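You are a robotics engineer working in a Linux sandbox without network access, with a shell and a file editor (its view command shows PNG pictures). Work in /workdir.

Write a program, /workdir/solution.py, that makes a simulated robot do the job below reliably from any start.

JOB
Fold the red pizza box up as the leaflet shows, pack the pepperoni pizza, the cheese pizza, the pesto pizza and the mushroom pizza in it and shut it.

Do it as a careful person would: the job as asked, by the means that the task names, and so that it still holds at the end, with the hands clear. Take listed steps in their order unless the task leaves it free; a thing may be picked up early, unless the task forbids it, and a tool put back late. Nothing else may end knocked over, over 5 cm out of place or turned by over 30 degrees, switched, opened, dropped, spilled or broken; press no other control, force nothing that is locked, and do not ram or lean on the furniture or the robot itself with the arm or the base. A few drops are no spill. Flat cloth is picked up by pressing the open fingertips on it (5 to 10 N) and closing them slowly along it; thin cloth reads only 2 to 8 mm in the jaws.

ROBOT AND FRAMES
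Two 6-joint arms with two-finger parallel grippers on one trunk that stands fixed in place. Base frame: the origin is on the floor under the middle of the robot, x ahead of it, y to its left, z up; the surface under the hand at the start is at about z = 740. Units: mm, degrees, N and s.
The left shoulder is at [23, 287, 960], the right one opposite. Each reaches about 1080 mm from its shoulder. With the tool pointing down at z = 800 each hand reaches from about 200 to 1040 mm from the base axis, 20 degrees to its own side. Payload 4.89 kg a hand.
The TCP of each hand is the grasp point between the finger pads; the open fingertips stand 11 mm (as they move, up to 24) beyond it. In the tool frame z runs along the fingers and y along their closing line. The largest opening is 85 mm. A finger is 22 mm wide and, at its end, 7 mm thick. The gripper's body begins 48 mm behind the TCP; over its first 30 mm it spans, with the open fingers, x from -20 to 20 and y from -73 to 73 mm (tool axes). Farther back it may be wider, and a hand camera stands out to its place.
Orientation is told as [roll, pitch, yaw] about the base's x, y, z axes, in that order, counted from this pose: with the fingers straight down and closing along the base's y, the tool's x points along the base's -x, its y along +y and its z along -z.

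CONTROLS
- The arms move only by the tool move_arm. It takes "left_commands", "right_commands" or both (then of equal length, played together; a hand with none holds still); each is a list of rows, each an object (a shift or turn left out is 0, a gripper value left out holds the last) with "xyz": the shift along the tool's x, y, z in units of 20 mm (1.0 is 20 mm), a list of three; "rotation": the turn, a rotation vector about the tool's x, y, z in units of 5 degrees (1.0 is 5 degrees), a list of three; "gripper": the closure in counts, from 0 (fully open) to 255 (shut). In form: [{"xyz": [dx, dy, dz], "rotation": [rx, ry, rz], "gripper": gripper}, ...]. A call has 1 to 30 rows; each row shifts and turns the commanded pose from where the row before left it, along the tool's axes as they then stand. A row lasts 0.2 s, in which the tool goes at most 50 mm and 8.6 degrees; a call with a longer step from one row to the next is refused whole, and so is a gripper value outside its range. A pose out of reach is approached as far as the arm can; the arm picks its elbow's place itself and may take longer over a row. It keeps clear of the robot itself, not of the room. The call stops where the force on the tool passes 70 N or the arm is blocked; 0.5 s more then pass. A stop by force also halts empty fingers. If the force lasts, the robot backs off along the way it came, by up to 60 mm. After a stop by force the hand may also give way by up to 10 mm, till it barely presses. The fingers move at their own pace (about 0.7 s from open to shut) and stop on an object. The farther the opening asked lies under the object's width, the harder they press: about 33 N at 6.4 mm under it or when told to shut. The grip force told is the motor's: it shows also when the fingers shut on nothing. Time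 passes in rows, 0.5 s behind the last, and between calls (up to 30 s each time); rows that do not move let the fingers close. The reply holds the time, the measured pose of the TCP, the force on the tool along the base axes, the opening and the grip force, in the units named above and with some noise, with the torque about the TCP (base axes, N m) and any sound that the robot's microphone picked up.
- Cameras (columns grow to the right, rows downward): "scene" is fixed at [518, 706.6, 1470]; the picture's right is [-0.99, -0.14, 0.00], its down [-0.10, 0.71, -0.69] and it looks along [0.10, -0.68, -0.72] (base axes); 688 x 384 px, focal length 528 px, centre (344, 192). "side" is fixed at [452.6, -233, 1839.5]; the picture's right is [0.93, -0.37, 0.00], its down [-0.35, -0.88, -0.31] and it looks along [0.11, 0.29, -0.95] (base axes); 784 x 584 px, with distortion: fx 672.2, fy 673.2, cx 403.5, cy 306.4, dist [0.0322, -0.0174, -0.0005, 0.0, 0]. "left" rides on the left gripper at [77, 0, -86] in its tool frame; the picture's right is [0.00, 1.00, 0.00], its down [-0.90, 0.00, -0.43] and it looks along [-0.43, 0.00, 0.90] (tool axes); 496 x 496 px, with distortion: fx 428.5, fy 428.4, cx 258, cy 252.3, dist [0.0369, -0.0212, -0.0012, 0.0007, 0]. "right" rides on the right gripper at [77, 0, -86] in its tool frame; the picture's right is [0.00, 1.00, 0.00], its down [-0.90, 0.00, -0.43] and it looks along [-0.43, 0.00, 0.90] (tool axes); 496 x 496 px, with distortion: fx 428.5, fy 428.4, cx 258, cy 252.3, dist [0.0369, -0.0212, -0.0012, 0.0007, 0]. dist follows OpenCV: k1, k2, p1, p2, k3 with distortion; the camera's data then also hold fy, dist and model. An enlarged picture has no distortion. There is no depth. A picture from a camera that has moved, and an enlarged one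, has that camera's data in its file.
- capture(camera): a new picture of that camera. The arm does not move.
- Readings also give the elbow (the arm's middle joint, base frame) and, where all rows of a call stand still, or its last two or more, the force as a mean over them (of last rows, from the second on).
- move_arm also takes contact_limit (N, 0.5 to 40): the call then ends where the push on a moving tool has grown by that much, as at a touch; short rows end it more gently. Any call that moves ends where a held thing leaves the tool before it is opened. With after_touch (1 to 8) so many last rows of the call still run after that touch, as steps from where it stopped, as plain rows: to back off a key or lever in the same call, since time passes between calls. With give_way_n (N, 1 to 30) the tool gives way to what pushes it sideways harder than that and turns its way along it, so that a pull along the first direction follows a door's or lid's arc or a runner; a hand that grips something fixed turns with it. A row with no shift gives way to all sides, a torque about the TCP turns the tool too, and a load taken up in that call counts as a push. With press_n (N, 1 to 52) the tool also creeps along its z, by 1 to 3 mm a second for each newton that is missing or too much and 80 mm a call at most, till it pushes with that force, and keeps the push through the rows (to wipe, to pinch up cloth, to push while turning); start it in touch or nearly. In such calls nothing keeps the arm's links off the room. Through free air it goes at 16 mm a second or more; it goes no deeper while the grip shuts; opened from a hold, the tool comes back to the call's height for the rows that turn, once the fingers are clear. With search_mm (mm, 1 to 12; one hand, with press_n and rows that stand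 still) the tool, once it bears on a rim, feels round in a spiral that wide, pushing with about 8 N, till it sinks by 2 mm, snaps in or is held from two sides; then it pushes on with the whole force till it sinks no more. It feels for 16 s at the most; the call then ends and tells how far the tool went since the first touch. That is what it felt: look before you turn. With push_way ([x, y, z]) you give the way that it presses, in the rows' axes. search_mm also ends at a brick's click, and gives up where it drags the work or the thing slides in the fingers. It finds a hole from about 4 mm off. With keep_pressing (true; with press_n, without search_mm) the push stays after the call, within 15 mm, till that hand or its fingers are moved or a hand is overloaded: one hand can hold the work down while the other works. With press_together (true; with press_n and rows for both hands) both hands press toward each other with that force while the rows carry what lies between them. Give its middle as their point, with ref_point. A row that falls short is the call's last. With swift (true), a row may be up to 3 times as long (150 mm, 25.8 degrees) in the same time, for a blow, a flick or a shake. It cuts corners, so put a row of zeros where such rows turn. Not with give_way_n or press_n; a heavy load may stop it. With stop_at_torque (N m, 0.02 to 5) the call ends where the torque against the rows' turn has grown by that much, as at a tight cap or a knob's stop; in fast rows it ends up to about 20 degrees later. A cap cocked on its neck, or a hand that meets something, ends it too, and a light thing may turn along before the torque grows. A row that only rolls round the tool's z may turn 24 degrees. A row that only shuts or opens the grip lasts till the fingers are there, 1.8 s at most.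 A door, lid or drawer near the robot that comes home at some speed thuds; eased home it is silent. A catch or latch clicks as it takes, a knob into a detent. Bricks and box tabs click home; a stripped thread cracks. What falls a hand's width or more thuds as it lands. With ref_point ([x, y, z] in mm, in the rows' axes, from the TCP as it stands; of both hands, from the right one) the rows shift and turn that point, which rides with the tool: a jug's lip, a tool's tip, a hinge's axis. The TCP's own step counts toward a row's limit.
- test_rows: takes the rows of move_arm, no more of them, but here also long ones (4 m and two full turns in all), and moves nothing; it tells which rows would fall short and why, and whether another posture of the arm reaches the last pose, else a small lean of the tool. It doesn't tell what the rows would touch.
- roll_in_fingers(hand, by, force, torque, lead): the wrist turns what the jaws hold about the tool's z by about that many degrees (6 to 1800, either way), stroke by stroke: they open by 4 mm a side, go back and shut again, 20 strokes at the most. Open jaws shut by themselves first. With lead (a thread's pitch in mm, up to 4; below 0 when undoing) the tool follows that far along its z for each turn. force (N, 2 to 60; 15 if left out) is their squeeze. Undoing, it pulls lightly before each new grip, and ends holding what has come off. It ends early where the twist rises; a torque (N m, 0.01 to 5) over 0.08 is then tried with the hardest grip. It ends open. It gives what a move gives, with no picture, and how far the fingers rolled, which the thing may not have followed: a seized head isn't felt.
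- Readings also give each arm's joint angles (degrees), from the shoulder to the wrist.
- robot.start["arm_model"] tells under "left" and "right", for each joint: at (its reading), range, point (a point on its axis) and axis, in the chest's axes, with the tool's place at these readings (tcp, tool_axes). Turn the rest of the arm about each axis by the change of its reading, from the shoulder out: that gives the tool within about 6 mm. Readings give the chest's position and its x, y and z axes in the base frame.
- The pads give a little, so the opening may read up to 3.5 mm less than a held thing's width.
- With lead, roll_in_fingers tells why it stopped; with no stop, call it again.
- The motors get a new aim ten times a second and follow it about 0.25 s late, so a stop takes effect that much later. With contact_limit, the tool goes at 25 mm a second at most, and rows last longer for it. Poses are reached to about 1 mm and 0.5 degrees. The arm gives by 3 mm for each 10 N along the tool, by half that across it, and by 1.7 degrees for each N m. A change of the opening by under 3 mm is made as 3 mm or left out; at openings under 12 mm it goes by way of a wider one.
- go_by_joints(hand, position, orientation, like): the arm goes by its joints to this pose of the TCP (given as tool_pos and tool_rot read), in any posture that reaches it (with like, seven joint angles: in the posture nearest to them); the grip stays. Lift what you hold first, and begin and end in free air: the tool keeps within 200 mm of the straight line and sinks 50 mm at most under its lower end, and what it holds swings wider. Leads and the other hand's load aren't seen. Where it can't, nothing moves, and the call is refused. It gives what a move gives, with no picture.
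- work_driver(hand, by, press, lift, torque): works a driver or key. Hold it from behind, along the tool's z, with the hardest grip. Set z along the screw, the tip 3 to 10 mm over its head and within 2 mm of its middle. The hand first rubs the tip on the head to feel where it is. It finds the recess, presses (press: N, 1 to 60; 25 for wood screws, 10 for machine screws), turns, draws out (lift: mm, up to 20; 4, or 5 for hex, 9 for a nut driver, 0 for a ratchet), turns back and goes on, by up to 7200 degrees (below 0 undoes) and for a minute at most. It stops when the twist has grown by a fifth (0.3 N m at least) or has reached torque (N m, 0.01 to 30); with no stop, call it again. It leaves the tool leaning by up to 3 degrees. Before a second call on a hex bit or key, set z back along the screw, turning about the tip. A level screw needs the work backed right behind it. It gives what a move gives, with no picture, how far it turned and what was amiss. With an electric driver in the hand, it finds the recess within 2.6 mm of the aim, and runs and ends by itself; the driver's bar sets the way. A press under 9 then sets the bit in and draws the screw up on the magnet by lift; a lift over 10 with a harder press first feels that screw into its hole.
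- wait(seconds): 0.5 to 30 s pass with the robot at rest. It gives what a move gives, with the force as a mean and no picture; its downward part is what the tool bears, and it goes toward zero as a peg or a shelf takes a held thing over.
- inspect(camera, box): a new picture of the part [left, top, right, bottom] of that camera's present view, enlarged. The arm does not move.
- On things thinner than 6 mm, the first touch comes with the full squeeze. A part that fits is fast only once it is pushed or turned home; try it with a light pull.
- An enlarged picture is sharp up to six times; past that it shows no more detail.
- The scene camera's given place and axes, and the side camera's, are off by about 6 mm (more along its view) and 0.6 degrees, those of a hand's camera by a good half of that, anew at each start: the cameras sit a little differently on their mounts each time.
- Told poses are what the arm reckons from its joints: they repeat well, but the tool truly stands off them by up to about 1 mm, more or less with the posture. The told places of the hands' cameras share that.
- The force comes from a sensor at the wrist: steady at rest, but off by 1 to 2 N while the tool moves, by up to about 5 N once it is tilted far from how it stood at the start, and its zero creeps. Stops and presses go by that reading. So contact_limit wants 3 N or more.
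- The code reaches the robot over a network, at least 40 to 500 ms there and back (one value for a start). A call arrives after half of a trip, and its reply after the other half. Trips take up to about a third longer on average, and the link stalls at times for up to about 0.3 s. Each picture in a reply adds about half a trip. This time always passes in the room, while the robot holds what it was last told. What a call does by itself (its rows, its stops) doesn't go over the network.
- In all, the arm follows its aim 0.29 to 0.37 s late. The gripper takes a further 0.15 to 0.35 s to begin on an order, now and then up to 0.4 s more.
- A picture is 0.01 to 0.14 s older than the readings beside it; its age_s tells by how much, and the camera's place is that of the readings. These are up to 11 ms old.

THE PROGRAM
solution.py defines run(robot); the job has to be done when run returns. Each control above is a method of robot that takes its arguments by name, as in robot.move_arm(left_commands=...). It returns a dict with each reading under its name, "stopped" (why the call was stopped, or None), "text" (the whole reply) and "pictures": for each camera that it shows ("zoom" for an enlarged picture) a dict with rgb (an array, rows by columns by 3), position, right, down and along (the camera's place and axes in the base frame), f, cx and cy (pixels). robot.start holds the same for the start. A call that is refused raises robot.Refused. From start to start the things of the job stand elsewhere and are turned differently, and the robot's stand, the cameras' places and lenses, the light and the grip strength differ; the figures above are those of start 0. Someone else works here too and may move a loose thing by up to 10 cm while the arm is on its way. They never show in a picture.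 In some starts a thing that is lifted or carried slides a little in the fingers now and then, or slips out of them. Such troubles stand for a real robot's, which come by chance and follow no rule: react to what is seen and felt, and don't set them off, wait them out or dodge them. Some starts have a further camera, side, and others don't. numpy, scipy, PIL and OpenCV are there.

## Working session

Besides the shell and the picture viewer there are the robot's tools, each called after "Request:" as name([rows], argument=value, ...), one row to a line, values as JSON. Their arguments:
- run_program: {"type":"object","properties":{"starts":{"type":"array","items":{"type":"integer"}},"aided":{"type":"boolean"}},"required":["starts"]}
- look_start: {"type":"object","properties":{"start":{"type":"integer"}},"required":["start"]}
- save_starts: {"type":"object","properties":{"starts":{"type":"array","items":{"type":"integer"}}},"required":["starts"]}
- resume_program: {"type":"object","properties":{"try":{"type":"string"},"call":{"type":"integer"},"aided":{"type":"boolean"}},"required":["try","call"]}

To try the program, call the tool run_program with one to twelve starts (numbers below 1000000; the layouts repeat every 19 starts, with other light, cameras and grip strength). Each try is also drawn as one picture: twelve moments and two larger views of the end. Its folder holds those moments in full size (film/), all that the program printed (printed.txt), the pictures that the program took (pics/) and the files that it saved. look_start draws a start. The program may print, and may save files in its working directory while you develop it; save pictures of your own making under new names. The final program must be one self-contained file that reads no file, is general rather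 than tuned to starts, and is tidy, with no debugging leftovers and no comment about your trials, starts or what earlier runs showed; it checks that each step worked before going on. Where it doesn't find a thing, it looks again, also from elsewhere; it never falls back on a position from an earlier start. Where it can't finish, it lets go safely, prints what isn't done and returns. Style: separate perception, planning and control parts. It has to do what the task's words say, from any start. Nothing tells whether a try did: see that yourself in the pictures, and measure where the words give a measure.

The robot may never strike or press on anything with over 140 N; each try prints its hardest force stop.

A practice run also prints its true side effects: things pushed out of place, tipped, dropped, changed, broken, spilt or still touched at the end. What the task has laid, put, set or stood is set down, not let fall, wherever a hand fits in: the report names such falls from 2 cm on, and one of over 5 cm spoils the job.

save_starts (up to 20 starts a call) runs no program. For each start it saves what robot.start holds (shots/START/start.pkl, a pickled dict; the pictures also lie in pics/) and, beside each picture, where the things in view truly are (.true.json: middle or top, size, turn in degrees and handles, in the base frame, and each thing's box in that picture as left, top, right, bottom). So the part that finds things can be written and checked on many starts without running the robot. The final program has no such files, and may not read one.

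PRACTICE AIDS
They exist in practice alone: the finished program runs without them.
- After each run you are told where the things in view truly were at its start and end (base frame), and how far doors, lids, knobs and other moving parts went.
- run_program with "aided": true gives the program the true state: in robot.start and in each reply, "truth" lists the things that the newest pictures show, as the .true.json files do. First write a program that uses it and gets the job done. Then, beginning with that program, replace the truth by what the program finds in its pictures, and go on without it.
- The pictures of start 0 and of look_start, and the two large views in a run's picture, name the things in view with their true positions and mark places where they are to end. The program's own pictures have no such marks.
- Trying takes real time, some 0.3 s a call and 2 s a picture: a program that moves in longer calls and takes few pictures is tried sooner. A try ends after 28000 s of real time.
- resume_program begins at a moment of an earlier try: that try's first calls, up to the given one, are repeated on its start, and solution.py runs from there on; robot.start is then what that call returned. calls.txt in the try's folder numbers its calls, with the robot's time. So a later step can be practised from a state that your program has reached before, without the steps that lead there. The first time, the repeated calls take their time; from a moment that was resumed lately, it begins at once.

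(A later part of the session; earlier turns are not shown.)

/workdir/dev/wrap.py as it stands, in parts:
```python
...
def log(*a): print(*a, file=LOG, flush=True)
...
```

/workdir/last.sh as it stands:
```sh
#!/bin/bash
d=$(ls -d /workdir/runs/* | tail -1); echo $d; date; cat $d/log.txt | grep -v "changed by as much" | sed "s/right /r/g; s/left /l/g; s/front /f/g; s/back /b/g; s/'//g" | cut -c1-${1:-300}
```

View /workdir/dev/m.png

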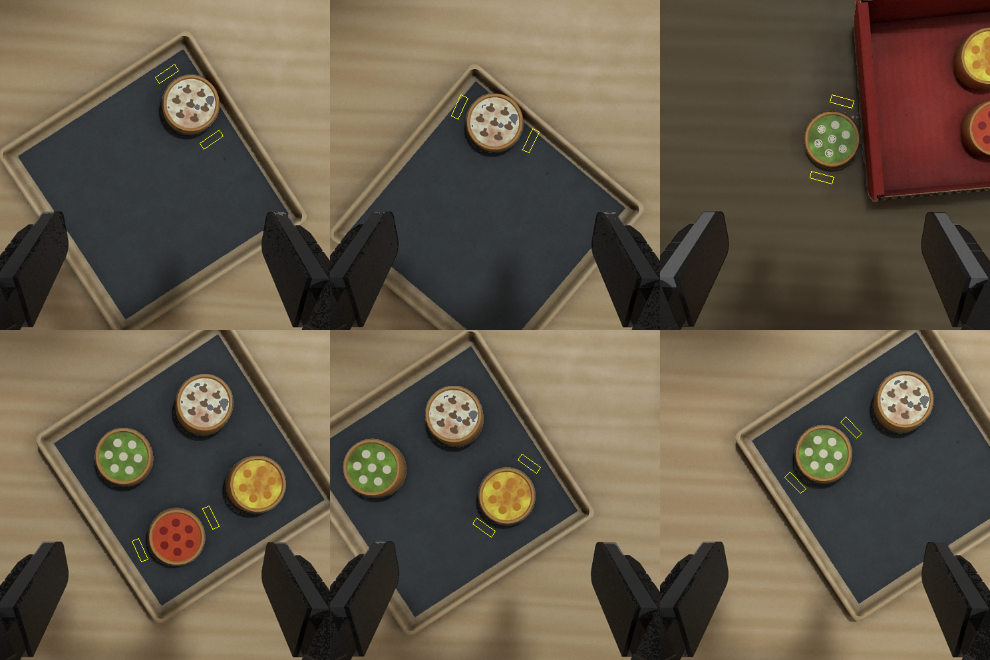

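Request:
run_program(starts=[1,2,3,4,5,6], aided=true)

```text
start 1: the program ran to its end; ended at 580 s after 196 calls; force stops 0; side effects: none; picture: runs/059_start1/film.png
truly, at the start (base frame, mm): red pizza box middle [525.0, 74.0, 741.0], turned -31.0 degrees; pepperoni pizza middle [573.0, -289.0, 753.0], turned 37.0 degrees; red pizza box inside top [526.0, 75.0, 743.0], turned -31.0 degrees; cheese pizza middle [643.0, -236.0, 753.0], turned 77.0 degrees; pesto pizza middle [520.0, -219.0, 753.0], turned 117.0 degrees; mushroom pizza middle [590.0, -166.0, 753.0], turned 157.0 degrees; red pizza box right side middle [613.0, 22.0, 741.0], turned to 0.0 degrees (shut 90.0, open 0.0); red pizza box right back ear middle [667.0, 114.0, 741.0], turned to 0.0 degrees (shut 90.0, open 0.0); red pizza box back wall middle [580.0, 166.0, 741.0], turned to -0.0 degrees (shut 90.0, open 0.0); red pizza box right front ear middle [558.0, -72.0, 741.0], turned to -0.0 degrees (shut 90.0, open 0.0); red pizza box front wall middle [471.0, -18.0, 741.0], turned to -0.0 degrees (shut 90.0, open 0.0); red pizza box right lid wing middle [713.0, 209.0, 741.0], turned to 0.0 degrees (shut 90.0, open 0.0); red pizza box wall top middle [458.0, -39.0, 741.0], turned to -0.0 degrees (shut 90.0, open 0.0); red pizza box left side middle [437.0, 126.0, 741.0], turned to 0.0 degrees (shut 90.0, open 0.0); red pizza box lid middle [632.0, 254.0, 741.0], turned to 0.0 degrees (shut 90.0, open 0.0); red pizza box left back ear middle [492.0, 218.0, 741.0], turned to 0.0 degrees (shut 90.0, open 0.0)
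truly, at the end (base frame, mm): red pizza box middle [539.0, 128.0, 742.0], turned -2.0 degrees; pepperoni pizza middle [573.0, -289.0, 753.0], turned 37.0 degrees; red pizza box inside top [539.0, 130.0, 743.0], turned -2.0 degrees; cheese pizza middle [643.0, -236.0, 753.0], turned 77.0 degrees; pesto pizza middle [520.0, -219.0, 753.0], turned 117.0 degrees; mushroom pizza middle [590.0, -166.0, 753.0], turned 157.0 degrees; red pizza box left lid wing middle [454.0, 344.0, 742.0], turned to 1.4 degrees (shut 90.0, open 0.0); red pizza box left back ear middle [483.0, 214.0, 762.0], turned to 89.0 degrees (shut 90.0, open 0.0); red pizza box lid middle [546.0, 338.0, 741.0], turned to 0.1 degrees (shut 90.0, open 0.0); red pizza box back wall middle [543.0, 236.0, 742.0], turned to -0.1 degrees (shut 90.0, open 0.0); red pizza box lid flap middle [550.0, 435.0, 742.0], turned to 0.0 degrees (shut 90.0, open 0.0); red pizza box left side middle [457.0, 131.0, 762.0], turned to 89.2 degrees (shut 90.0, open 0.0); red pizza box right back ear middle [600.0, 210.0, 762.0], turned to 87.8 degrees (shut 90.0, open 0.0); red pizza box right lid wing middle [639.0, 337.0, 742.0], turned to 0.0 degrees (shut 90.0, open 0.0); red pizza box left front ear middle [480.0, 47.0, 762.0], turned to 89.5 degrees (shut 90.0, open 0.0); red pizza box right side middle [620.0, 125.0, 762.0], turned to 89.2 degrees (shut 90.0, open 0.0)
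truly, parts that move: red pizza box right side turns from 90 (shut) to 0 (open) degrees: 0 at the start, 0 to 145.1 on the way, 89.2 at the end; red pizza box right back ear turns from 90 (shut) to 0 (open) degrees: 0 at the start, -25.4 to 148.4 on the way, 87.8 at the end; red pizza box back wall turns from 90 (shut) to 0 (open) degrees: -0 at the start, -0.1 to 6.8 on the way, -0.1 at the end; red pizza box right front ear turns from 90 (shut) to 0 (open) degrees: -0 at the start, -25.5 to 150.4 on the way, 89.5 at the end; red pizza box front wall turns from 90 (shut) to 0 (open) degrees: -0 at the start, -0 to 90.6 on the way, 89.3 at the end; red pizza box right lid wing turns from 90 (shut) to 0 (open) degrees: 0 at the start, 0 to 0 on the way, 0 at the end; red pizza box wall top turns from 90 (shut) to 0 (open) degrees: -0 at the start, -0 to 98.3 on the way, 91.7 at the end; red pizza box left side turns from 90 (shut) to 0 (open) degrees: 0 at the start, 0 to 146.4 on the way, 89.2 at the end
Not done: raising the back wall, folding the lid's wings, folding the lid's flap, packing the pizzas, shutting the lid; the arm was stopped (out of reach).
The left hand could not be taken clear: the arm was stopped (out of reach).

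start 2: the program ran to its end; ended at 1202 s after 446 calls; force stops 0; side effects: mini cheese was dropped, not set down; cheese pizza was let fall 11 cm into its place; picture: runs/059_start2/film.png
truly, at the start (base frame, mm): red pizza box middle [475.0, -31.0, 741.0], turned -51.0 degrees; pepperoni pizza middle [450.0, -464.0, 753.0], turned 18.0 degrees; red pizza box inside top [476.0, -30.0, 743.0], turned -51.0 degrees; cheese pizza middle [534.0, -438.0, 753.0], turned 58.0 degrees; pesto pizza middle [423.0, -381.0, 753.0], turned 98.0 degrees; mushroom pizza middle [507.0, -354.0, 753.0], turned 138.0 degrees; red pizza box back wall middle [558.0, 37.0, 741.0], turned to -0.0 degrees (shut 90.0, open 0.0); red pizza box right back ear middle [622.0, -43.0, 741.0], turned to 0.0 degrees (shut 90.0, open 0.0); pizza project tray middle [479.0, -409.0, 748.0], turned 18.0 degrees; red pizza box right side middle [539.0, -110.0, 741.0], turned to 0.0 degrees (shut 90.0, open 0.0); red pizza box lid middle [637.0, 101.0, 741.0], turned to 0.0 degrees (shut 90.0, open 0.0); red pizza box left back ear middle [493.0, 116.0, 741.0], turned to 0.0 degrees (shut 90.0, open 0.0); red pizza box right lid wing middle [698.0, 31.0, 741.0], turned to 0.0 degrees (shut 90.0, open 0.0); red pizza box left side middle [410.0, 49.0, 741.0], turned to 0.0 degrees (shut 90.0, open 0.0); red pizza box left lid wing middle [581.0, 175.0, 741.0], turned to 0.0 degrees (shut 90.0, open 0.0); red pizza box front wall middle [391.0, -98.0, 741.0], turned to -0.0 degrees (shut 90.0, open 0.0)
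truly, at the end (base frame, mm): red pizza box middle [543.0, 38.0, 741.0], turned -1.0 degrees; pepperoni pizza middle [575.0, 69.0, 751.0], turned -30.0 degrees; red pizza box inside top [543.0, 40.0, 743.0], turned -1.0 degrees; cheese pizza middle [518.0, -76.0, 748.0], turned 113.0 degrees; pesto pizza middle [423.0, -381.0, 753.0], turned 98.0 degrees; mushroom pizza middle [507.0, -354.0, 753.0], turned 138.0 degrees; red pizza box wall top middle [542.0, -45.0, 782.0], turned to 90.8 degrees (shut 90.0, open 0.0); red pizza box lid flap middle [549.0, 278.0, 890.0], turned to 56.1 degrees (shut 90.0, open 0.0); red pizza box front wall middle [542.0, -48.0, 762.0], turned to 89.3 degrees (shut 90.0, open 0.0); red pizza box inner wall middle [542.0, -41.0, 762.0], turned to 88.2 degrees (shut 90.0, open 0.0); red pizza box left front ear middle [486.0, -44.0, 762.0], turned to 89.5 degrees (shut 90.0, open 0.0); red pizza box right front ear middle [598.0, -46.0, 762.0], turned to 89.5 degrees (shut 90.0, open 0.0); red pizza box left side middle [462.0, 40.0, 762.0], turned to 89.3 degrees (shut 90.0, open 0.0); red pizza box right side middle [625.0, 37.0, 762.0], turned to 89.1 degrees (shut 90.0, open 0.0); red pizza box left back ear middle [487.0, 123.0, 762.0], turned to 89.8 degrees (shut 90.0, open 0.0); red pizza box right back ear middle [604.0, 121.0, 762.0], turned to 89.1 degrees (shut 90.0, open 0.0)
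truly, parts that move: red pizza box back wall turns from 90 (shut) to 0 (open) degrees: -0 at the start, -0 to 90.6 on the way, 40.8 at the end; red pizza box right back ear turns from 90 (shut) to 0 (open) degrees: 0 at the start, -24.4 to 150.4 on the way, 89.1 at the end; red pizza box right side turns from 90 (shut) to 0 (open) degrees: 0 at the start, 0 to 144.7 on the way, 89.1 at the end; red pizza box lid turns from 90 (shut) to 0 (open) degrees: 0 at the start, -2.9 to 11.4 on the way, -0.3 at the end; red pizza box left back ear turns from 90 (shut) to 0 (open) degrees: 0 at the start, -35.3 to 151.5 on the way, 89.8 at the end; red pizza box right lid wing turns from 90 (shut) to 0 (open) degrees: 0 at the start, 0 to 133.2 on the way, 79.1 at the end; red pizza box left side turns from 90 (shut) to 0 (open) degrees: 0 at the start, 0 to 148.1 on the way, 89.3 at the end; red pizza box left lid wing turns from 90 (shut) to 0 (open) degrees: 0 at the start, -0.2 to 153.3 on the way, 91.2 at the end
Not done: packing the pizzas, shutting the lid; the cheese pizza could not be packed.

start 3: the program ran to its end; ended at 973 s after 378 calls; force stops 0; side effects: none; picture: runs/059_start3/film.png
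truly, at the start (base frame, mm): red pizza box middle [708.0, 80.0, 741.0], turned -15.0 degrees; pepperoni pizza middle [803.0, -313.0, 753.0], turned 124.0 degrees; red pizza box inside top [709.0, 81.0, 743.0], turned -15.0 degrees; cheese pizza middle [755.0, -239.0, 753.0], turned 164.0 degrees; pesto pizza middle [730.0, -361.0, 753.0], turned -156.0 degrees; mushroom pizza middle [681.0, -288.0, 753.0], turned -116.0 degrees; red pizza box left side middle [609.0, 106.0, 741.0], turned to 0.0 degrees (shut 90.0, open 0.0); red pizza box left back ear middle [637.0, 209.0, 741.0], turned to 0.0 degrees (shut 90.0, open 0.0); red pizza box left front ear middle [582.0, 1.0, 741.0], turned to -0.0 degrees (shut 90.0, open 0.0); pizza project tray middle [742.0, -300.0, 748.0], turned 124.0 degrees; red pizza box back wall middle [736.0, 183.0, 741.0], turned to -0.0 degrees (shut 90.0, open 0.0); red pizza box front wall middle [681.0, -24.0, 741.0], turned to -0.0 degrees (shut 90.0, open 0.0); red pizza box left lid wing middle [673.0, 308.0, 741.0], turned to 0.0 degrees (shut 90.0, open 0.0); red pizza box wall top middle [674.0, -47.0, 741.0], turned to -0.0 degrees (shut 90.0, open 0.0); red pizza box inner wall middle [668.0, -70.0, 741.0], turned to 0.0 degrees (shut 90.0, open 0.0); red pizza box lid middle [762.0, 282.0, 741.0], turned to 0.0 degrees (shut 90.0, open 0.0)
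truly, at the end (base frame, mm): red pizza box middle [600.0, 36.0, 741.0], turned -1.0 degrees; pepperoni pizza middle [632.0, 70.0, 751.0], turned 134.0 degrees; red pizza box inside top [600.0, 37.0, 743.0], turned -1.0 degrees; cheese pizza middle [569.0, 71.0, 751.0], turned 164.0 degrees; pesto pizza middle [628.0, 5.0, 751.0], turned -156.0 degrees; mushroom pizza middle [567.0, 7.0, 751.0], turned -116.0 degrees; red pizza box left lid wing middle [524.0, 42.0, 765.0], turned to 91.6 degrees (shut 90.0, open 0.0); red pizza box left side middle [519.0, 37.0, 762.0], turned to 89.3 degrees (shut 90.0, open 0.0); red pizza box lid middle [600.0, 43.0, 781.0], turned to 94.2 degrees (shut 90.0, open 0.0); red pizza box left back ear middle [543.0, 120.0, 762.0], turned to 89.3 degrees (shut 90.0, open 0.0); red pizza box left front ear middle [543.0, -47.0, 762.0], turned to 89.5 degrees (shut 90.0, open 0.0); red pizza box wall top middle [599.0, -48.0, 782.0], turned to 92.2 degrees (shut 90.0, open 0.0); red pizza box lid flap middle [599.0, -39.0, 763.0], turned to 85.2 degrees (shut 90.0, open 0.0); red pizza box back wall middle [602.0, 123.0, 762.0], turned to 87.0 degrees (shut 90.0, open 0.0); red pizza box inner wall middle [599.0, -44.0, 762.0], turned to 86.8 degrees (shut 90.0, open 0.0); red pizza box front wall middle [599.0, -51.0, 762.0], turned to 89.3 degrees (shut 90.0, open 0.0)
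truly, parts that move: red pizza box left side turns from 90 (shut) to 0 (open) degrees: 0 at the start, 0 to 146.2 on the way, 89.3 at the end; red pizza box left back ear turns from 90 (shut) to 0 (open) degrees: 0 at the start, -27.9 to 152.7 on the way, 89.3 at the end; red pizza box left front ear turns from 90 (shut) to 0 (open) degrees: -0 at the start, -27.9 to 154 on the way, 89.5 at the end; red pizza box back wall turns from 90 (shut) to 0 (open) degrees: -0 at the start, -0 to 90.6 on the way, 87 at the end; red pizza box front wall turns from 90 (shut) to 0 (open) degrees: -0 at the start, -0 to 90.8 on the way, 89.3 at the end; red pizza box left lid wing turns from 90 (shut) to 0 (open) degrees: 0 at the start, -0.9 to 154.9 on the way, 91.6 at the end; red pizza box wall top turns from 90 (shut) to 0 (open) degrees: -0 at the start, -0 to 98.2 on the way, 92.2 at the end; red pizza box inner wall turns from 90 (shut) to 0 (open) degrees: 0 at the start, 0 to 108.1 on the way, 86.8 at the end
The box is folded, packed and shut.

start 4: the program ran to its end; ended at 996 s after 387 calls; force stops 0; side effects: none; picture: runs/059_start4/film.png
truly, at the start (base frame, mm): red pizza box middle [659.0, 80.0, 741.0], turned -84.0 degrees; pepperoni pizza middle [767.0, -308.0, 753.0], turned 42.0 degrees; red pizza box inside top [661.0, 80.0, 743.0], turned -84.0 degrees; cheese pizza middle [833.0, -250.0, 753.0], turned 82.0 degrees; pesto pizza middle [709.0, -243.0, 753.0], turned 122.0 degrees; mushroom pizza middle [774.0, -184.0, 753.0], turned 162.0 degrees; red pizza box left front ear middle [541.0, 170.0, 741.0], turned to -0.0 degrees (shut 90.0, open 0.0); red pizza box left side middle [649.0, 181.0, 741.0], turned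 to 0.0 degrees (shut 90.0, open 0.0); red pizza box front wall middle [552.0, 69.0, 741.0], turned to -0.0 degrees (shut 90.0, open 0.0); red pizza box wall top middle [529.0, 67.0, 741.0], turned to 0.0 degrees (shut 90.0, open 0.0); red pizza box inner wall middle [505.0, 64.0, 741.0], turned to 0.0 degrees (shut 90.0, open 0.0); pizza project tray middle [771.0, -246.0, 748.0], turned 42.0 degrees; red pizza box left back ear middle [755.0, 191.0, 741.0], turned to 0.0 degrees (shut 90.0, open 0.0); red pizza box right front ear middle [561.0, -33.0, 741.0], turned to -0.0 degrees (shut 90.0, open 0.0); red pizza box right side middle [669.0, -22.0, 741.0], turned to 0.0 degrees (shut 90.0, open 0.0); red pizza box back wall middle [766.0, 90.0, 741.0], turned to -0.0 degrees (shut 90.0, open 0.0)
truly, at the end (base frame, mm): red pizza box middle [599.0, 39.0, 741.0], turned -2.0 degrees; pepperoni pizza middle [631.0, 72.0, 751.0], turned 72.0 degrees; red pizza box inside top [599.0, 41.0, 743.0], turned -2.0 degrees; cheese pizza middle [569.0, 75.0, 751.0], turned 102.0 degrees; pesto pizza middle [626.0, 6.0, 751.0], turned 122.0 degrees; mushroom pizza middle [565.0, 9.0, 751.0], turned 172.0 degrees; red pizza box left lid wing middle [523.0, 47.0, 766.0], turned to 91.0 degrees (shut 90.0, open 0.0); red pizza box left side middle [517.0, 43.0, 762.0], turned to 89.2 degrees (shut 90.0, open 0.0); red pizza box lid middle [599.0, 46.0, 781.0], turned to 93.9 degrees (shut 90.0, open 0.0); red pizza box left back ear middle [544.0, 125.0, 762.0], turned to 89.3 degrees (shut 90.0, open 0.0); red pizza box left front ear middle [540.0, -42.0, 762.0], turned to 89.5 degrees (shut 90.0, open 0.0); red pizza box wall top middle [596.0, -44.0, 782.0], turned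 to 90.8 degrees (shut 90.0, open 0.0); red pizza box lid flap middle [596.0, -36.0, 764.0], turned to 85.6 degrees (shut 90.0, open 0.0); red pizza box inner wall middle [596.0, -40.0, 762.0], turned to 88.2 degrees (shut 90.0, open 0.0); red pizza box back wall middle [603.0, 127.0, 762.0], turned to 87.0 degrees (shut 90.0, open 0.0); red pizza box front wall middle [596.0, -48.0, 762.0], turned to 89.3 degrees (shut 90.0, open 0.0)
truly, parts that move: red pizza box left front ear turns from 90 (shut) to 0 (open) degrees: -0 at the start, -30.5 to 153.1 on the way, 89.5 at the end; red pizza box left side turns from 90 (shut) to 0 (open) degrees: 0 at the start, 0 to 147 on the way, 89.2 at the end; red pizza box front wall turns from 90 (shut) to 0 (open) degrees: -0 at the start, -0 to 90.8 on the way, 89.3 at the end; red pizza box wall top turns from 90 (shut) to 0 (open) degrees: 0 at the start, 0 to 98.4 on the way, 90.8 at the end; red pizza box inner wall turns from 90 (shut) to 0 (open) degrees: 0 at the start, 0 to 108.7 on the way, 88.2 at the end; red pizza box left back ear turns from 90 (shut) to 0 (open) degrees: 0 at the start, -30.5 to 152 on the way, 89.3 at the end; red pizza box right front ear turns from 90 (shut) to 0 (open) degrees: -0 at the start, -21.6 to 147.5 on the way, 89.5 at the end; red pizza box right side turns from 90 (shut) to 0 (open) degrees: 0 at the start, 0 to 143.7 on the way, 89.2 at the end
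The box is folded, packed and shut.

start 5: the program ran to its end; ended at 1081 s after 410 calls; force stops 1, the hardest at 81 N; side effects: none; picture: runs/059_start5/film.png
truly, at the start (base frame, mm): red pizza box middle [417.0, 113.0, 741.0], turned -33.0 degrees; pepperoni pizza middle [382.0, -188.0, 753.0], turned -86.0 degrees; red pizza box inside top [418.0, 114.0, 743.0], turned -33.0 degrees; cheese pizza middle [388.0, -276.0, 753.0], turned -46.0 degrees; pesto pizza middle [470.0, -183.0, 753.0], turned -6.0 degrees; mushroom pizza middle [476.0, -271.0, 753.0], turned 34.0 degrees; pizza box leaflet middle [858.0, 82.0, 873.0], turned -94.0 degrees; red pizza box right lid wing middle [610.0, 239.0, 741.0], turned to 0.0 degrees (shut 90.0, open 0.0); red pizza box right back ear middle [560.0, 146.0, 741.0], turned to 0.0 degrees (shut 90.0, open 0.0); red pizza box lid middle [531.0, 288.0, 741.0], turned to 0.0 degrees (shut 90.0, open 0.0); red pizza box lid flap middle [585.0, 369.0, 741.0], turned to 0.0 degrees (shut 90.0, open 0.0); red pizza box back wall middle [476.0, 202.0, 741.0], turned to -0.0 degrees (shut 90.0, open 0.0); red pizza box right side middle [502.0, 57.0, 741.0], turned to 0.0 degrees (shut 90.0, open 0.0); red pizza box left lid wing middle [455.0, 341.0, 741.0], turned to 0.0 degrees (shut 90.0, open 0.0); pizza project tray middle [429.0, -229.0, 748.0], turned -86.0 degrees; red pizza box left back ear middle [390.0, 258.0, 741.0], turned to 0.0 degrees (shut 90.0, open 0.0)
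truly, at the end (base frame, mm): red pizza box middle [537.0, 52.0, 741.0], turned -3.0 degrees; pepperoni pizza middle [569.0, 84.0, 751.0], turned -85.0 degrees; red pizza box inside top [537.0, 53.0, 743.0], turned -3.0 degrees; cheese pizza middle [507.0, 88.0, 751.0], turned -45.0 degrees; pesto pizza middle [565.0, 21.0, 751.0], turned -5.0 degrees; mushroom pizza middle [503.0, 25.0, 751.0], turned 35.0 degrees; red pizza box lid flap middle [548.0, 224.0, 933.0], turned to 55.5 degrees (shut 90.0, open 0.0); red pizza box lid middle [546.0, 200.0, 845.0], turned to 21.8 degrees (shut 90.0, open 0.0); red pizza box left lid wing middle [468.0, 191.0, 854.0], turned to 90.0 degrees (shut 90.0, open 0.0); red pizza box right lid wing middle [626.0, 182.0, 854.0], turned to 74.4 degrees (shut 90.0, open 0.0); red pizza box wall top middle [532.0, -32.0, 783.0], turned to 80.1 degrees (shut 90.0, open 0.0); red pizza box inner wall middle [532.0, -28.0, 763.0], turned to 98.7 degrees (shut 90.0, open 0.0); red pizza box front wall middle [532.0, -35.0, 762.0], turned to 89.4 degrees (shut 90.0, open 0.0); red pizza box left side middle [455.0, 57.0, 762.0], turned to 89.1 degrees (shut 90.0, open 0.0); red pizza box right side middle [619.0, 47.0, 762.0], turned to 88.2 degrees (shut 90.0, open 0.0); red pizza box left front ear middle [476.0, -28.0, 762.0], turned to 89.5 degrees (shut 90.0, open 0.0)
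truly, parts that move: red pizza box right lid wing turns from 90 (shut) to 0 (open) degrees: 0 at the start, 0 to 131.6 on the way, 74.4 at the end; red pizza box right back ear turns from 90 (shut) to 0 (open) degrees: 0 at the start, -27.9 to 147.6 on the way, 110.3 at the end; red pizza box lid turns from 90 (shut) to 0 (open) degrees: 0 at the start, -2.9 to 45.5 on the way, 21.8 at the end; red pizza box lid flap turns from 90 (shut) to 0 (open) degrees: 0 at the start, -7.5 to 99.5 on the way, 55.5 at the end; red pizza box back wall turns from 90 (shut) to 0 (open) degrees: -0 at the start, -0 to 91.8 on the way, 91.5 at the end; red pizza box right side turns from 90 (shut) to 0 (open) degrees: 0 at the start, 0 to 146.5 on the way, 88.2 at the end; red pizza box left lid wing turns from 90 (shut) to 0 (open) degrees: 0 at the start, -0.1 to 151.3 on the way, 90 at the end; red pizza box left back ear turns from 90 (shut) to 0 (open) degrees: 0 at the start, -28 to 152.4 on the way, 110.5 at the end
Not done: shutting the lid; the arm was stopped (stopped in row 3 (right hand): the force on the tool passed its limit at 81 N (the readings are from after the stop); the commanded pose is now the measured one).

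start 6: the program ran to its end; ended at 1131 s after 411 calls; force stops 0; side effects: none; picture: runs/059_start6/film.png
truly, at the start (base frame, mm): red pizza box middle [708.0, 99.0, 741.0], turned 46.0 degrees; pepperoni pizza middle [784.0, -296.0, 753.0], turned 158.0 degrees; red pizza box inside top [707.0, 100.0, 743.0], turned 46.0 degrees; cheese pizza middle [702.0, -264.0, 753.0], turned -162.0 degrees; pesto pizza middle [752.0, -378.0, 753.0], turned -121.0 degrees; mushroom pizza middle [670.0, -346.0, 753.0], turned -82.0 degrees; red pizza box left back ear middle [560.0, 101.0, 741.0], turned to 0.0 degrees (shut 90.0, open 0.0); red pizza box left side middle [637.0, 26.0, 741.0], turned to 0.0 degrees (shut 90.0, open 0.0); pizza project tray middle [727.0, -321.0, 748.0], turned 158.0 degrees; red pizza box back wall middle [631.0, 174.0, 741.0], turned to -0.0 degrees (shut 90.0, open 0.0); red pizza box left lid wing middle [491.0, 181.0, 741.0], turned to 0.0 degrees (shut 90.0, open 0.0); red pizza box left front ear middle [715.0, -50.0, 741.0], turned to -0.0 degrees (shut 90.0, open 0.0); red pizza box lid middle [558.0, 245.0, 741.0], turned to 0.0 degrees (shut 90.0, open 0.0); red pizza box front wall middle [785.0, 24.0, 741.0], turned to -0.0 degrees (shut 90.0, open 0.0); red pizza box wall top middle [802.0, 8.0, 741.0], turned to -0.0 degrees (shut 90.0, open 0.0); red pizza box right back ear middle [703.0, 247.0, 741.0], turned to 0.0 degrees (shut 90.0, open 0.0)
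truly, at the end (base frame, mm): red pizza box middle [599.0, -49.0, 741.0], turned 0.0 degrees; pepperoni pizza middle [630.0, -15.0, 751.0], turned -172.0 degrees; red pizza box inside top [599.0, -47.0, 743.0], turned 0.0 degrees; cheese pizza middle [567.0, -17.0, 751.0], turned -154.0 degrees; pesto pizza middle [630.0, -76.0, 751.0], turned -111.0 degrees; mushroom pizza middle [566.0, -75.0, 751.0], turned -61.0 degrees; red pizza box lid flap middle [598.0, 55.0, 945.0], turned to 56.2 degrees (shut 90.0, open 0.0); red pizza box left lid wing middle [521.0, 50.0, 858.0], turned to 89.9 degrees (shut 90.0, open 0.0); red pizza box lid middle [598.0, 66.0, 855.0], turned to 38.3 degrees (shut 90.0, open 0.0); red pizza box right lid wing middle [686.0, 56.0, 858.0], turned to 46.8 degrees (shut 90.0, open 0.0); red pizza box left back ear middle [540.0, 35.0, 762.0], turned to 89.3 degrees (shut 90.0, open 0.0); red pizza box left side middle [517.0, -49.0, 762.0], turned to 89.1 degrees (shut 90.0, open 0.0); red pizza box back wall middle [598.0, 51.0, 757.0], turned to 50.3 degrees (shut 90.0, open 0.0); red pizza box right back ear middle [657.0, 37.0, 763.0], turned to 86.6 degrees (shut 90.0, open 0.0); red pizza box wall top middle [599.0, -132.0, 783.0], turned to 76.1 degrees (shut 90.0, open 0.0); red pizza box left front ear middle [543.0, -132.0, 762.0], turned to 89.5 degrees (shut 90.0, open 0.0)
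truly, parts that move: red pizza box left back ear turns from 90 (shut) to 0 (open) degrees: 0 at the start, -27.9 to 150.6 on the way, 89.3 at the end; red pizza box left side turns from 90 (shut) to 0 (open) degrees: 0 at the start, 0 to 146.3 on the way, 89.1 at the end; red pizza box back wall turns from 90 (shut) to 0 (open) degrees: -0 at the start, -0 to 91.9 on the way, 50.3 at the end; red pizza box left lid wing turns from 90 (shut) to 0 (open) degrees: 0 at the start, -0.2 to 151.7 on the way, 89.9 at the end; red pizza box left front ear turns from 90 (shut) to 0 (open) degrees: -0 at the start, -27.9 to 145.8 on the way, 89.5 at the end; red pizza box lid turns from 90 (shut) to 0 (open) degrees: 0 at the start, -2.9 to 68.2 on the way, 38.3 at the end; red pizza box front wall turns from 90 (shut) to 0 (open) degrees: -0 at the start, -0 to 90.7 on the way, 89.5 at the end; red pizza box wall top turns from 90 (shut) to 0 (open) degrees: -0 at the start, -0 to 98.3 on the way, 76.1 at the end
The box is folded, packed and shut.
```

```bash
cd /workdir && cat > sum.sh <<'E'
#!/bin/bash
# sum.sh RUNPREFIX : last steps of each start
for d in /workdir/runs/$1_*; do echo "== $(basename $d)"; grep -E "70 N|reach|blocked|left the tool" $d/log.txt | cut -c1-90; grep -E "^STEP" $d/log.txt | tail -${2:-1} | sed "s/'//g; s/ 740\. *\]/]/; s/STEP \([0-9]*\) .* call/\1/" | cut -c1-230; tail -3 $d/printed.txt | cut -c1-300; done; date
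E
./sum.sh 059
```

```text
== 059_start1
   # left hand out of reach, approached as far as the arm can: row 9 (row 9: the arm would
   # left hand out of reach, approached as far as the arm can: row 1 (row 1: the arm would
6 174 t 520.2 [539.2 129.4] -0.5 {rs: 89, rbe: 88, rfe: 90, fw: 89, wt: 92, ls: 89, lbe: 89, iw: 87, lfe: 90}
Not done: raising the back wall, folding the lid's wings, folding the lid's flap, packing the pizzas, shutting the lid; the arm was stopped (out of reach).
The left hand could not be taken clear: the arm was stopped (out of reach).
== 059_start2
   # stopped in row 8 (right hand): the held thing left the tool; the commanded pose is no
9 267 t 749.7 [543.8  37.8] -1.4 {bw: 41, rbe: 89, rs: 89, lbe: 90, rw: 79, ls: 89, lw: 91, fw: 89, rfe: 90, iw: 88, wt: 91, lfe: 90, flap: 56}
Not done: packing the pizzas, shutting the lid; the cheese pizza could not be packed.
== 059_start3
   # stopped in row 4 (left hand): the held thing left the tool; the commanded pose is now
11 376 t 969.2 [600.4  35.7] -1.0 {ls: 89, lbe: 89, lfe: 90, bw: 87, fw: 89, lw: 92, wt: 92, iw: 87, lid: 94, rs: 89, rfe: 90, rbe: 89, rw: 88, flap: 85}
The box is folded, packed and shut.
== 059_start4
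   # stopped in row 9 (right hand): the held thing left the tool; the commanded pose is no
11 385 t 992.2 [599.4  39.4] -2.4 {lfe: 90, ls: 89, fw: 89, wt: 91, iw: 88, lbe: 89, rfe: 90, rs: 89, bw: 87, rbe: 89, lid: 94, lw: 91, rw: 94, flap: 86}
The box is folded, packed and shut.
== 059_start5
   # stopped in row 9 (right hand): the held thing left the tool; the commanded pose is no
   # stopped in row 10 (left hand): the held thing left the tool; the commanded pose is no
10 396 t 1039.4 [536.2 103.6] -4.6 {rw: 78, rbe: 87, flap: 56, bw: 41, rs: 89, lw: 90, lbe: 90, fw: 89, wt: 91, ls: 89, iw: 88, rfe: 90, lfe: 90}
Not done: shutting the lid; the arm was stopped (stopped in row 3 (right hand): the force on the tool passed its limit at 81 N (the readings are from after the stop); the commanded pose is now the measured one).
== 059_start6
   # stopped in row 9 (right hand): the held thing left the tool; the commanded pose is no
   # stopped in row 5 (right hand): the held thing left the tool; the commanded pose is no
11 409 t 1126.4 [598.7 -48.7] 0.3 {lbe: 89, ls: 89, bw: 50, lw: 90, lfe: 90, lid: 38, fw: 90, wt: 76, rbe: 87, rs: 88, iw: 103, rfe: 90, rw: 47, flap: 56}
The box is folded, packed and shut.
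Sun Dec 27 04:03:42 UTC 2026
```

```bash
cd /workdir && sed -n '/STEP 9/,$p' runs/059_start2/log.txt | grep -v "changed by as much" | sed -n '14,75p' | sed 's/ \+/ /g' | cut -c1-150
```

```text
 292 carry r [ -83.7 -504. 35. ] [0. 1.7 2.6] 52.0 pep [ -0.2 -0.7 -16. ] box [0.9 0.9] 0.6
 293 carry r [ 28.9 -140.7 37.3] [-0.7 1.8 2.9] 52.0 pep [ -0.7 -0.8 -16.3] box [1.4 0.8] 0.2
 294 carry r [ 29.3 -141.5 107.8] [-0.5 2.1 2.2] 52.0 pep [ -0.1 -1. -15.8] box [1.4 0.8] 0.2
 # heard: thud
 FIT look err [-1.1 -1. ] -0.1 sp [0.1 0.1 0.1] [124] 
 299 pick r [ 30.5 -122.6 24.4] [0.1 2.5 2.9] 68.4 pep [ 0.2 0.3 -40.4] box [1. 0.9] 0.2
 300 touch r [ 30.5 -122.7 -0.8] [-0.2 2.4 3.2] 68.4 pep [ 0.2 0.4 -15.2] box [1. 0.9] 0.2
 301 pick r [ 30.5 -122.7 -0.9] [-0.1 2.3 3.2] 56.4 pep [ 0.2 0.4 -15.1] box [1. 0.9] 0.2
 302 pick r [ 30.5 -122.7 -0.9] [-0.1 2.3 3.2] 51.6 pep [ 0.2 0.4 -15.1] box [1. 0.9] 0.2
 303 leave_pizza r [ 30.5 -122.7 -0.9] [-0.1 2.3 3.2] 68.0 box [1. 0.9] 0.2
 304 leave_pizza r [ 30.7 -123.1 69.7] [-0.6 2. 2.6] 68.0 box [1. 0.9] 0.2
 FIT look err [-1. -0.8] -0.0 sp [0.2 0.2 0.1] [111] 
 309 pick r [ 30.6 -122.4 21.6] [-0.2 2.3 3. ] 68.0 pep [ 0.2 0.1 -37.6] box [0.9 0.8] 0.2
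 310 touch r [ 30.2 -122.7 -0.2] [-0.4 2.3 3.4] 68.0 pep [ 0.6 0.4 -15.8] box [0.9 0.8] 0.2
 311 pick r [ 30.2 -122.7 -0.2] [-0. 2.1 3.3] 56.0 pep [ 0.6 0.4 -15.8] box [0.9 0.8] 0.2
 312 pick r [ 30.2 -122.7 -0.2] [-0. 2.1 3.3] 52.0 pep [ -0.4 0.4 -15.8] box [0.9 0.8] 0.2
 313 leave_pizza r [ 30.2 -122.7 -0.2] [-0. 2. 3.3] 68.4 box [0.9 0.8] 0.2
 314 leave_pizza r [ 30.8 -123. 69.9] [-0.4 2.4 2.3] 68.4 box [0.9 0.8] 0.2
 FIT look err [-1.2 -0.8] -0.1 sp [0.1 0.2 0.1] [115] 
 319 pick r [ 31. -122.6 22.2] [-0. 2.2 3. ] 68.4 pep [ -1.3 0.3 -38.2] box [1.1 0.8] 0.2
 320 touch r [ 30.8 -122.9 -1.2] [0.1 2.6 3.3] 68.4 pep [ -1.1 0.6 -14.8] box [1.1 0.8] 0.2
 321 pick r [ 30.8 -122.9 -1.2] [-0.1 2.4 3.4] 56.4 pep [ -1.1 0.6 -14.8] box [1.1 0.8] 0.2
 322 pick r [ 30.8 -122.9 -1.1] [-0.1 2.4 3.5] 51.6 pep [ -0.1 -0.4 -14.9] box [1.1 0.8] 0.2
 323 leave_pizza r [ 30.8 -122.9 -1.1] [-0.1 2.4 3.4] 68.4 box [1.1 0.8] 0.2
 324 leave_pizza r [ 30.4 -122.7 68.9] [-0.5 2.2 2.5] 68.4 box [1.1 0.8] 0.2
 FIT look err [-0.9 -0.9] -0.0 sp [0.1 0.2 0.1] [122] 
 329 pick r [ 30.3 -123.4 21.3] [-0.1 2.2 2.9] 68.4 pep [ 0.3 0. -37.3] box [0.8 0.9] 0.2
 330 touch r [ 30.4 -123.5 -0.8] [-0.1 2.2 3.2] 68.4 pep [ 0.3 0.1 -15.2] box [0.8 0.9] 0.2
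 331 pick r [ 30.3 -123.5 -0.8] [-0. 2.1 3.2] 56.4 pep [ 0.4 0.1 -15.2] box [0.8 0.9] 0.2
 332 pick r [ 30.3 -123.5 -0.8] [-0. 2.1 3.3] 51.6 pep [ -0.6 0.1 -15.2] box [0.8 0.9] 0.2
 333 leave_pizza r [ 30.3 -123.5 -0.8] [-0. 2.1 3.2] 68.0 box [0.8 0.9] 0.2
 334 leave_pizza r [ 30.4 -123.9 69.7] [-0.4 1.8 2.6] 68.0 box [0.8 0.9] 0.2
 FIT look err [-1.2 -0.9] -0.1 sp [0.1 0.2 0.1] [124] 
 339 pick r [ 30.2 -122.3 22.2] [0.2 2.2 3. ] 68.0 pep [ -0.5 -0.9 -38.2] box [1.1 0.8] 0.2
 340 touch r [ 30.7 -122.8 -1.4] [-0.2 1.7 3.4] 68.0 pep [ -1. -0.4 -14.6] box [1.1 0.8] 0.2
 341 pick r [ 30.7 -122.8 -1.4] [-0.1 1.8 3.2] 56.0 pep [ -1. -0.4 -14.6] box [1.1 0.8] 0.2
 342 pick r [ 30.7 -122.8 -1.4] [-0.1 1.8 3.2] 52.0 pep [ 0. -0.4 -14.6] box [1.1 0.8] 0.2
 343 carry r [ 30.6 -122.9 54.3] [-0.4 2.2 2. ] 52.0 pep [ 0.1 -0.3 -14.3] box [1.1 0.8] 0.2
 344 carry r [30.2 31.9 56.1] [0.4 1.6 2.3] 52.0 pep [ 0.8 -0.1 -14.1] box [1.1 0.8] 0.2
 345 touch r [30.1 31.3 15.8] [-0.1 2. 3.1] 52.0 pep [ 0.9 0.5 -14.8] box [1.1 0.8] 0.2
 346 touch r [30.2 31.9 1.5] [0.2 2. 3.5] 52.0 pep [ 0.8 -0.1 -14.5] box [1.1 0.8] 0.2
 347 leave_pizza r [30.2 31.8 1.5] [0.1 2.4 3.5] 64.4 box [1.1 0.8] 0.2
 348 leave_pizza r [29.9 31.7 71.5] [-0.2 2.2 2.3] 64.4 box [1.1 0.8] 0.2
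 FIT look err [-1.1 -0.9] -0.0 sp [0.1 0.1 0.1] [125] 
 FIT look err [-1. -0.3] -0.0 sp [0.1 0.1 0.1] [125] 
 357 pick r [ -0.4 -475.6 22.6] [0.2 2.3 3.1] 68.4 che [ -0.2 -0.7 -33.6] box [0.5 0.4] 0.5
 358 touch r [ -0.1 -475.7 5.3] [0. 2.2 3.5] 68.4 che [ -0.5 -0.6 -16.3] box [0.5 0.4] 0.5
 359 pick r [ -0.1 -475.7 5.2] [-0.1 2.3 3.4] 56.4 che [ -0.5 -0.6 -16.2] box [0.5 0.4] 0.5
 360 pick r [ -0.1 -475.7 5.2] [-0.1 2.3 3.4] 51.6 che [ -0.5 -0.6 -16.2] box [0.5 0.4] 0.5
 361 leave_pizza r [ -0.1 -475.7 5.2] [-0.1 2.3 3.4] 68.4 box [0.5 0.4] 0.5
 362 leave_pizza r [ -0. -476.3 74.8] [-0.2 2.2 2.8] 68.4 box [0.5 0.4] 0.5
 FIT look err [-1.3 -0.6] -0.1 sp [0.1 0.1 0.1] [117] 
 367 pick r [ -0.5 -477. 27.4] [0.3 2.2 3. ] 68.4 che [ 0. 0.7 -38.4] box [0.8 0.6] 0.6
 368 touch r [ -0.6 -476.4 4.6] [0.4 2.3 3.4] 68.4 che [ 0.1 0.1 -15.6] box [0.8 0.6] 0.6
 369 pick r [ -0.6 -476.4 4.6] [0.1 2.1 3.3] 56.4 che [ 0.1 0.1 -15.6] box [0.8 0.6] 0.6
 370 pick r [ -0.6 -476.4 4.7] [0.1 2. 3.4] 52.0 che [ 0.1 0.1 -15.7] box [0.8 0.6] 0.6
 371 leave_pizza r [ -0.6 -476.4 4.7] [0.1 2.1 3.2] 68.4 box [0.8 0.6] 0.6
 372 leave_pizza r [ -0.4 -477. 74.7] [-0.3 2.5 2.4] 68.4 box [0.8 0.6] 0.6
 FIT look err [-1.3 -0.7] -0.1 sp [0.1 0.1 0.1] [133] 
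 377 pick r [ -1.9 -476.9 26.6] [0.3 2.3 3. ] 68.4 che [ 1.3 0.6 -37.6] box [0.8 0.8] 0.6
 378 touch r [ 0.4 -476.3 5. ] [-0.5 2.2 3. ] 68.4 che [ -1. 0. -16.] box [0.8 0.8] 0.6
 379 pick r [ 0.4 -476.3 5. ] [-0.5 2.4 3.1] 56.4 che [ -1. 0. -16.] box [0.8 0.8] 0.6
```

```bash
cd /workdir && sed -n '/STEP 6/,$p' runs/059_start1/log.txt | grep -v "changed by as much" | sed 's/ \+/ /g' | cut -c1-250 | tail -12
```

```text
STEP 6 raising the back wall call 174 t 520.2 [539.2 129.4 740. ] -0.5 {'rs': 89, 'rbe': 88, 'rfe': 90, 'fw': 89, 'wt': 92, 'ls': 89, 'lbe': 89, 'iw': 87, 'lfe': 90}
 FIT look err [ 0.4 -0.4] -0.3 {'rs': (92.0, 89.2), 'ls': (94.7, 89.2)} sp [0.4 0.2 0.1 0.6 0.8] [120] 
 182 touch r [ 1.5 68.4 9.1] [-0.3 0.7 0.8] 0.0 box [-0.2 0.6] 0.3
 FIT look err [0.3 1.4] 0.0 {'bw': (2.9, 0.4), 'lid': (-3.5, None), 'rs': (93.0, 89.2), 'ls': (94.1, 89.2)} sp [0.4 0.2 0.1 1.5 1.9 0.6 0.9] [155] 
 188 lift l [-125.1 183.1 5.2] [0.2 3.4 0.1] 0.0 box [-0.3 -1.4] -0.0
 189 touch l [-125.5 183.7 0.2] [-1.6 -0.4 2.7] 0.0 box [-0.3 -1.4] -0.0
 190 lift l [-120.5 182.9 0.4] [-10.2 2.1 7.2] 0.0 box [-0.3 -1.4] -0.0
 # left hand out of reach, approached as far as the arm can: row 9 (row 9: the arm would meet the robot's body; short by 2.0 mm and 6.0 degrees)
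 191 lift l [-119.6 180.8 10.1] [-9.8 1.9 -0.9] 0.0 {'bw': 7, 'lid': 2, 'lw': 2} box [ 0.1 -1.6] -0.7
 # left hand out of reach, approached as far as the arm can: row 1 (row 1: the arm would meet the robot's body; short by 19.0 mm and 0.0 degrees)
```

```bash
cd /workdir && for s in 6 5; do echo "== $s"; sed -n '/STEP 7/,/STEP 8/p' runs/059_start$s/log.txt | grep -v "changed by as much" | sed "s/ \+/ /g; s/'//g; s/fold_wing l//" | cut -c1-200 | tail -28; done
```

```text
== 6
 249  [-84.8 210.8 109.2] [ 1. -5.3 0.1] 72.1 {lw: 70} box [-0.9 -1.8] -0.1
 250  [-84.9 187.5 132. ] [ 0.7 -4.9 0.2] 72.1 {bw: 48} box [-0.9 -1.8] -0.1
 251  [-63.2 194.5 136.2] [-0.3 -5.2 0.3] 29.2 {lw: 129} box [-0.8 -1.3] -0.5
 252  [-62.7 196.7 134.7] [ 1.1 -3.5 2. ] 28.9 {bw: 46} box [-0.8 -1.3] -0.5
 253  [-61.4 199.5 132.8] [ 1. -2.2 2.5] 18.4 {bw: 48, lw: 152, lid: -2} box [-0.9 -1.8] -0.1
 255  [-129.4 248.3 181.1] [-0.2 -4.9 0.3] 66.7 {bw: 42} box [-0.9 -1.8] -0.1
 256  [-101.9 331.6 261.1] [ 0.5 -4.2 0.5] 66.7 box [-0.9 -1.8] -0.1
 FIT look err [0.9 1.5] 0.1 {bw: (43.3, 42.1), lid: (-1.4, -0.2), rs: (93.0, 89.1), ls: (93.3, 89.1), lw: (96.3, None)} sp [0.4 0.3 0.1 0.9 1. 0.6 0.7 1.3] [123] 
 FIT look err [1. 1.6] 0.2 {bw: (43.5, 42.1), lid: (-1.5, -0.3), rs: (93.2, 89.1), ls: (93.3, 89.1), lw: (96.8, None)} sp [0.4 0.3 0.1 0.9 1. 0.6 0.8 1.8] [124] 
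 261  [ 97.9 332.6 261.1] [ 0.4 -3.9 0.5] 85.3 box [-1. -1.6] -0.2
 262  [100.4 205.5 108.1] [ 0.9 -4.4 0.4] 70.5 box [-1. -1.6] -0.1
 263  [100.2 213. 114.3] [-0.7 -4.4 0.5] 2.7 box [-1. -1.6] -0.1
 264  [ 73.5 197.2 132. ] [ 4.6 -3.3 1.6] 3.2 {lid: 0, rw: 100} box [-1.2 -1.4] 0.1
 266  [ 89.3 199.3 129.7] [-1.6 -3. 2.2] 2.7 {rw: 58} box [-1.2 -1.4] 0.1
 267  [ 90. 199.7 128.7] [ 0.3 -4.5 0.5] 24.0 box [-1.2 -1.4] 0.1
 268  [109.2 228.6 194.4] [ 0. -4.5 0.6] 24.0 box [-1.3 -1.6] -0.2
 269  [ 97.6 333.6 261.3] [ 0.5 -4.7 0.2] 24.0 box [-1.2 -1.6] -0.2
 FIT look err [1. 1.7] 0.2 {bw: (43.2, 41.4), lid: (-1.9, -0.0), rs: (92.9, 89.1), ls: (93.6, 89.1), lw: (96.3, None), rw: (58.8, None)} sp [0.4 0.3 0.1 1.1 1.3 0.6 0.8 1. 0.9] [118] 
 272  [ 96.6 333.9 261.7] [-0.5 -4.1 0.5] 85.3 box [-1. -1.7] -0.2
 273  [ 83. 214.8 107.4] [-0. -5. 0.] 72.1 box [-0.8 -1.7] -0.2
 274  [ 83.1 192.6 130.3] [ 0.6 -4.5 0. ] 72.1 {bw: 47} box [-0.8 -1.7] -0.2
 275  [ 60.2 199.8 134.2] [ 1.8 -4. 1.4] 29.2 {bw: 45, rw: 128} box [-1. -1.5] 0.0
 276  [ 60.1 201.4 133.3] [-0.9 -3.9 2.1] 28.9 box [-1. -1.5] 0.0
 277  [ 60.2 203. 131.3] [-0.3 -3. 2.5] 28.4 {rw: 130} box [-0.7 -1.5] 0.1
 279  [125.6 254.9 178.5] [-0.2 -5.2 0.2] 65.6 {bw: 42} box [-0.8 -1.7] -0.2
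 280  [ 96.6 334. 261.8] [ 0.5 -4.5 -0.1] 65.6 box [-0.8 -1.7] -0.2
 FIT look err [1. 1.2] 0.3 {bw: (44.2, 42.3), lid: (-2.3, -0.4), rs: (93.1, 89.1), ls: (93.2, 89.1), lw: (96.7, None), rw: (82.7, None)} sp [0.4 0.3 0.1 1.2 1.4 0.6 0.9 1.6 0.6] [122] 
STEP 8 folding the lids flap call 282 t 834.9 [600.6 39.6 740. ] -0.3 {lbe: 89, ls: 89, bw: 42, lw: 152, lfe: 90, fw: 89, wt: 91, rbe: 86, rs: 89, iw: 88, rfe: 90, rw: 131, flap: 1}
== 5
 267  [ 98.3 327.7 260.6] [-3.7 0.7 -0.6] 85.2 box [2.1 0.9] 0.2
 268  [ 82.5 212.1 101.6] [-4.8 1.2 -0.7] 72.1 box [2.4 1. ] 0.3
 269  [ 82.4 190.9 125.7] [-4. 1.6 -0.9] 72.1 {lid: 0, bw: 46} box [2.4 1. ] 0.3
 270  [ 58.6 198.6 129.8] [-2.9 1.1 -0.2] 32.5 {rw: 119} box [2.1 1. ] 0.2
 271  [ 58.6 200.4 128.2] [-3.8 0.8 0.8] 32.0 {bw: 42} box [2.1 1. ] 0.2
 272  [ 58.7 202. 126.3] [-5.3 2.3 2.5] 32.0 {lid: 2, bw: 40} box [2.4 1. ] 0.3
 274  [126.4 254. 171.7] [-4.2 1.8 -0.3] 66.5 {lid: -1} box [2.5 0.9] 0.4
 275  [ 99.8 328.4 260.1] [-4.3 0.3 -0.6] 66.5 box [2.5 0.9] 0.4
 FIT look err [-2. -1.1] -0.3 {bw: (43.0, 41.9), lid: (-1.8, -0.6), rs: (92.0, 89.1), ls: (94.5, 89.1), lw: (90.1, None), rw: (74.5, None)} sp [0.4 0.2 0.1 1.1 1.3 0.6 0.7 5.8 0.7] [113] 
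 278  [ 99.8 328. 260.3] [-4. 0.5 -0.3] 85.2 box [2. 1.1] 0.3
 279  [ 82.8 209.7 105.5] [-4.6 0.8 -0.6] 72.4 {rw: 71} box [1.9 1.1] 0.2
 280  [ 83. 187.4 129.3] [-3.9 1.1 -0.4] 72.4 {bw: 47} box [1.9 1.1] 0.2
 281  [ 59.9 194.4 132.8] [-6. 1.1 0.3] 32.0 {rw: 122, bw: 45} box [2. 1.4] 0.5
 282  [ 59.8 195.8 131.5] [-5.6 0.7 0.3] 31.6 {lid: 1} box [2. 1.4] 0.5
 283  [ 59.1 198.4 130.2] [-4.8 1. 1.4] 31.3 {bw: 43} box [1.9 1.1] 0.2
 285  [123.5 251. 176.7] [-5.1 1.4 0.4] 66.8 {lid: -1} box [1.6 1.1] -0.5
 286  [ 95.1 329.9 260.4] [-3.4 0.4 -0.6] 66.8 box [1.6 1.1] -0.5
 FIT look err [-1.9 -1.4] -0.2 {bw: (43.2, 41.8), lid: (-2.6, -0.9), rs: (92.1, 89.1), ls: (94.3, 89.1), lw: (96.7, None), rw: (74.9, None)} sp [0.4 0.2 0.1 1.1 1.4 0.7 1. 1.1 0.7] [106] 
 289  [ 99.4 328.6 260.4] [-3.6 0.2 -0.5] 85.2 box [1.7 1.4] 0.2
 290  [ 82.6 211.1 104.3] [-4.6 1.1 -0.5] 72.4 {rw: 72} box [1.6 1.4] 0.1
 291  [ 82.7 187.9 128.3] [-3.8 1.1 -0.1] 72.4 {bw: 47} box [1.6 1.4] 0.1
 292  [ 61.1 195.8 132.1] [-2.5 1.8 1.8] 29.6 {rw: 129, bw: 45} box [1.2 1.9] 0.5
 293  [ 61.1 197.2 131. ] [-4.5 1.9 1.3] 29.2 box [1.2 1.9] 0.5
 294  [ 61.1 199.2 128.8] [-4.4 3.6 2. ] 28.7 {rw: 131} box [1.2 1.9] 0.5
 296  [123.4 252. 174.8] [-4.8 1.1 0.3] 66.0 {bw: 42} box [0.8 1.7] -0.7
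 297  [ 95.5 329.5 260.2] [-3.1 0.5 -1.6] 66.0 box [0.8 1.7] -0.7
 FIT look err [-1.6 -1.1] 0.1 {bw: (44.4, 41.8), lid: (-4.0, -1.0), rs: (92.6, 89.1), ls: (93.5, 89.1), lw: (96.4, None), rw: (82.8, None)} sp [0.4 0.2 0.1 1.2 1.5 1. 1. 1.4 0.6] [103] 
STEP 8 folding the lids flap call 299 t 842.2 [537. 104. 740.] -4.8 {rw: 132, rbe: 87, bw: 42, rs: 89, lw: 151, lbe: 90, fw: 89, wt: 91, ls: 89, iw: 88, rfe: 90, lfe: 90}
```

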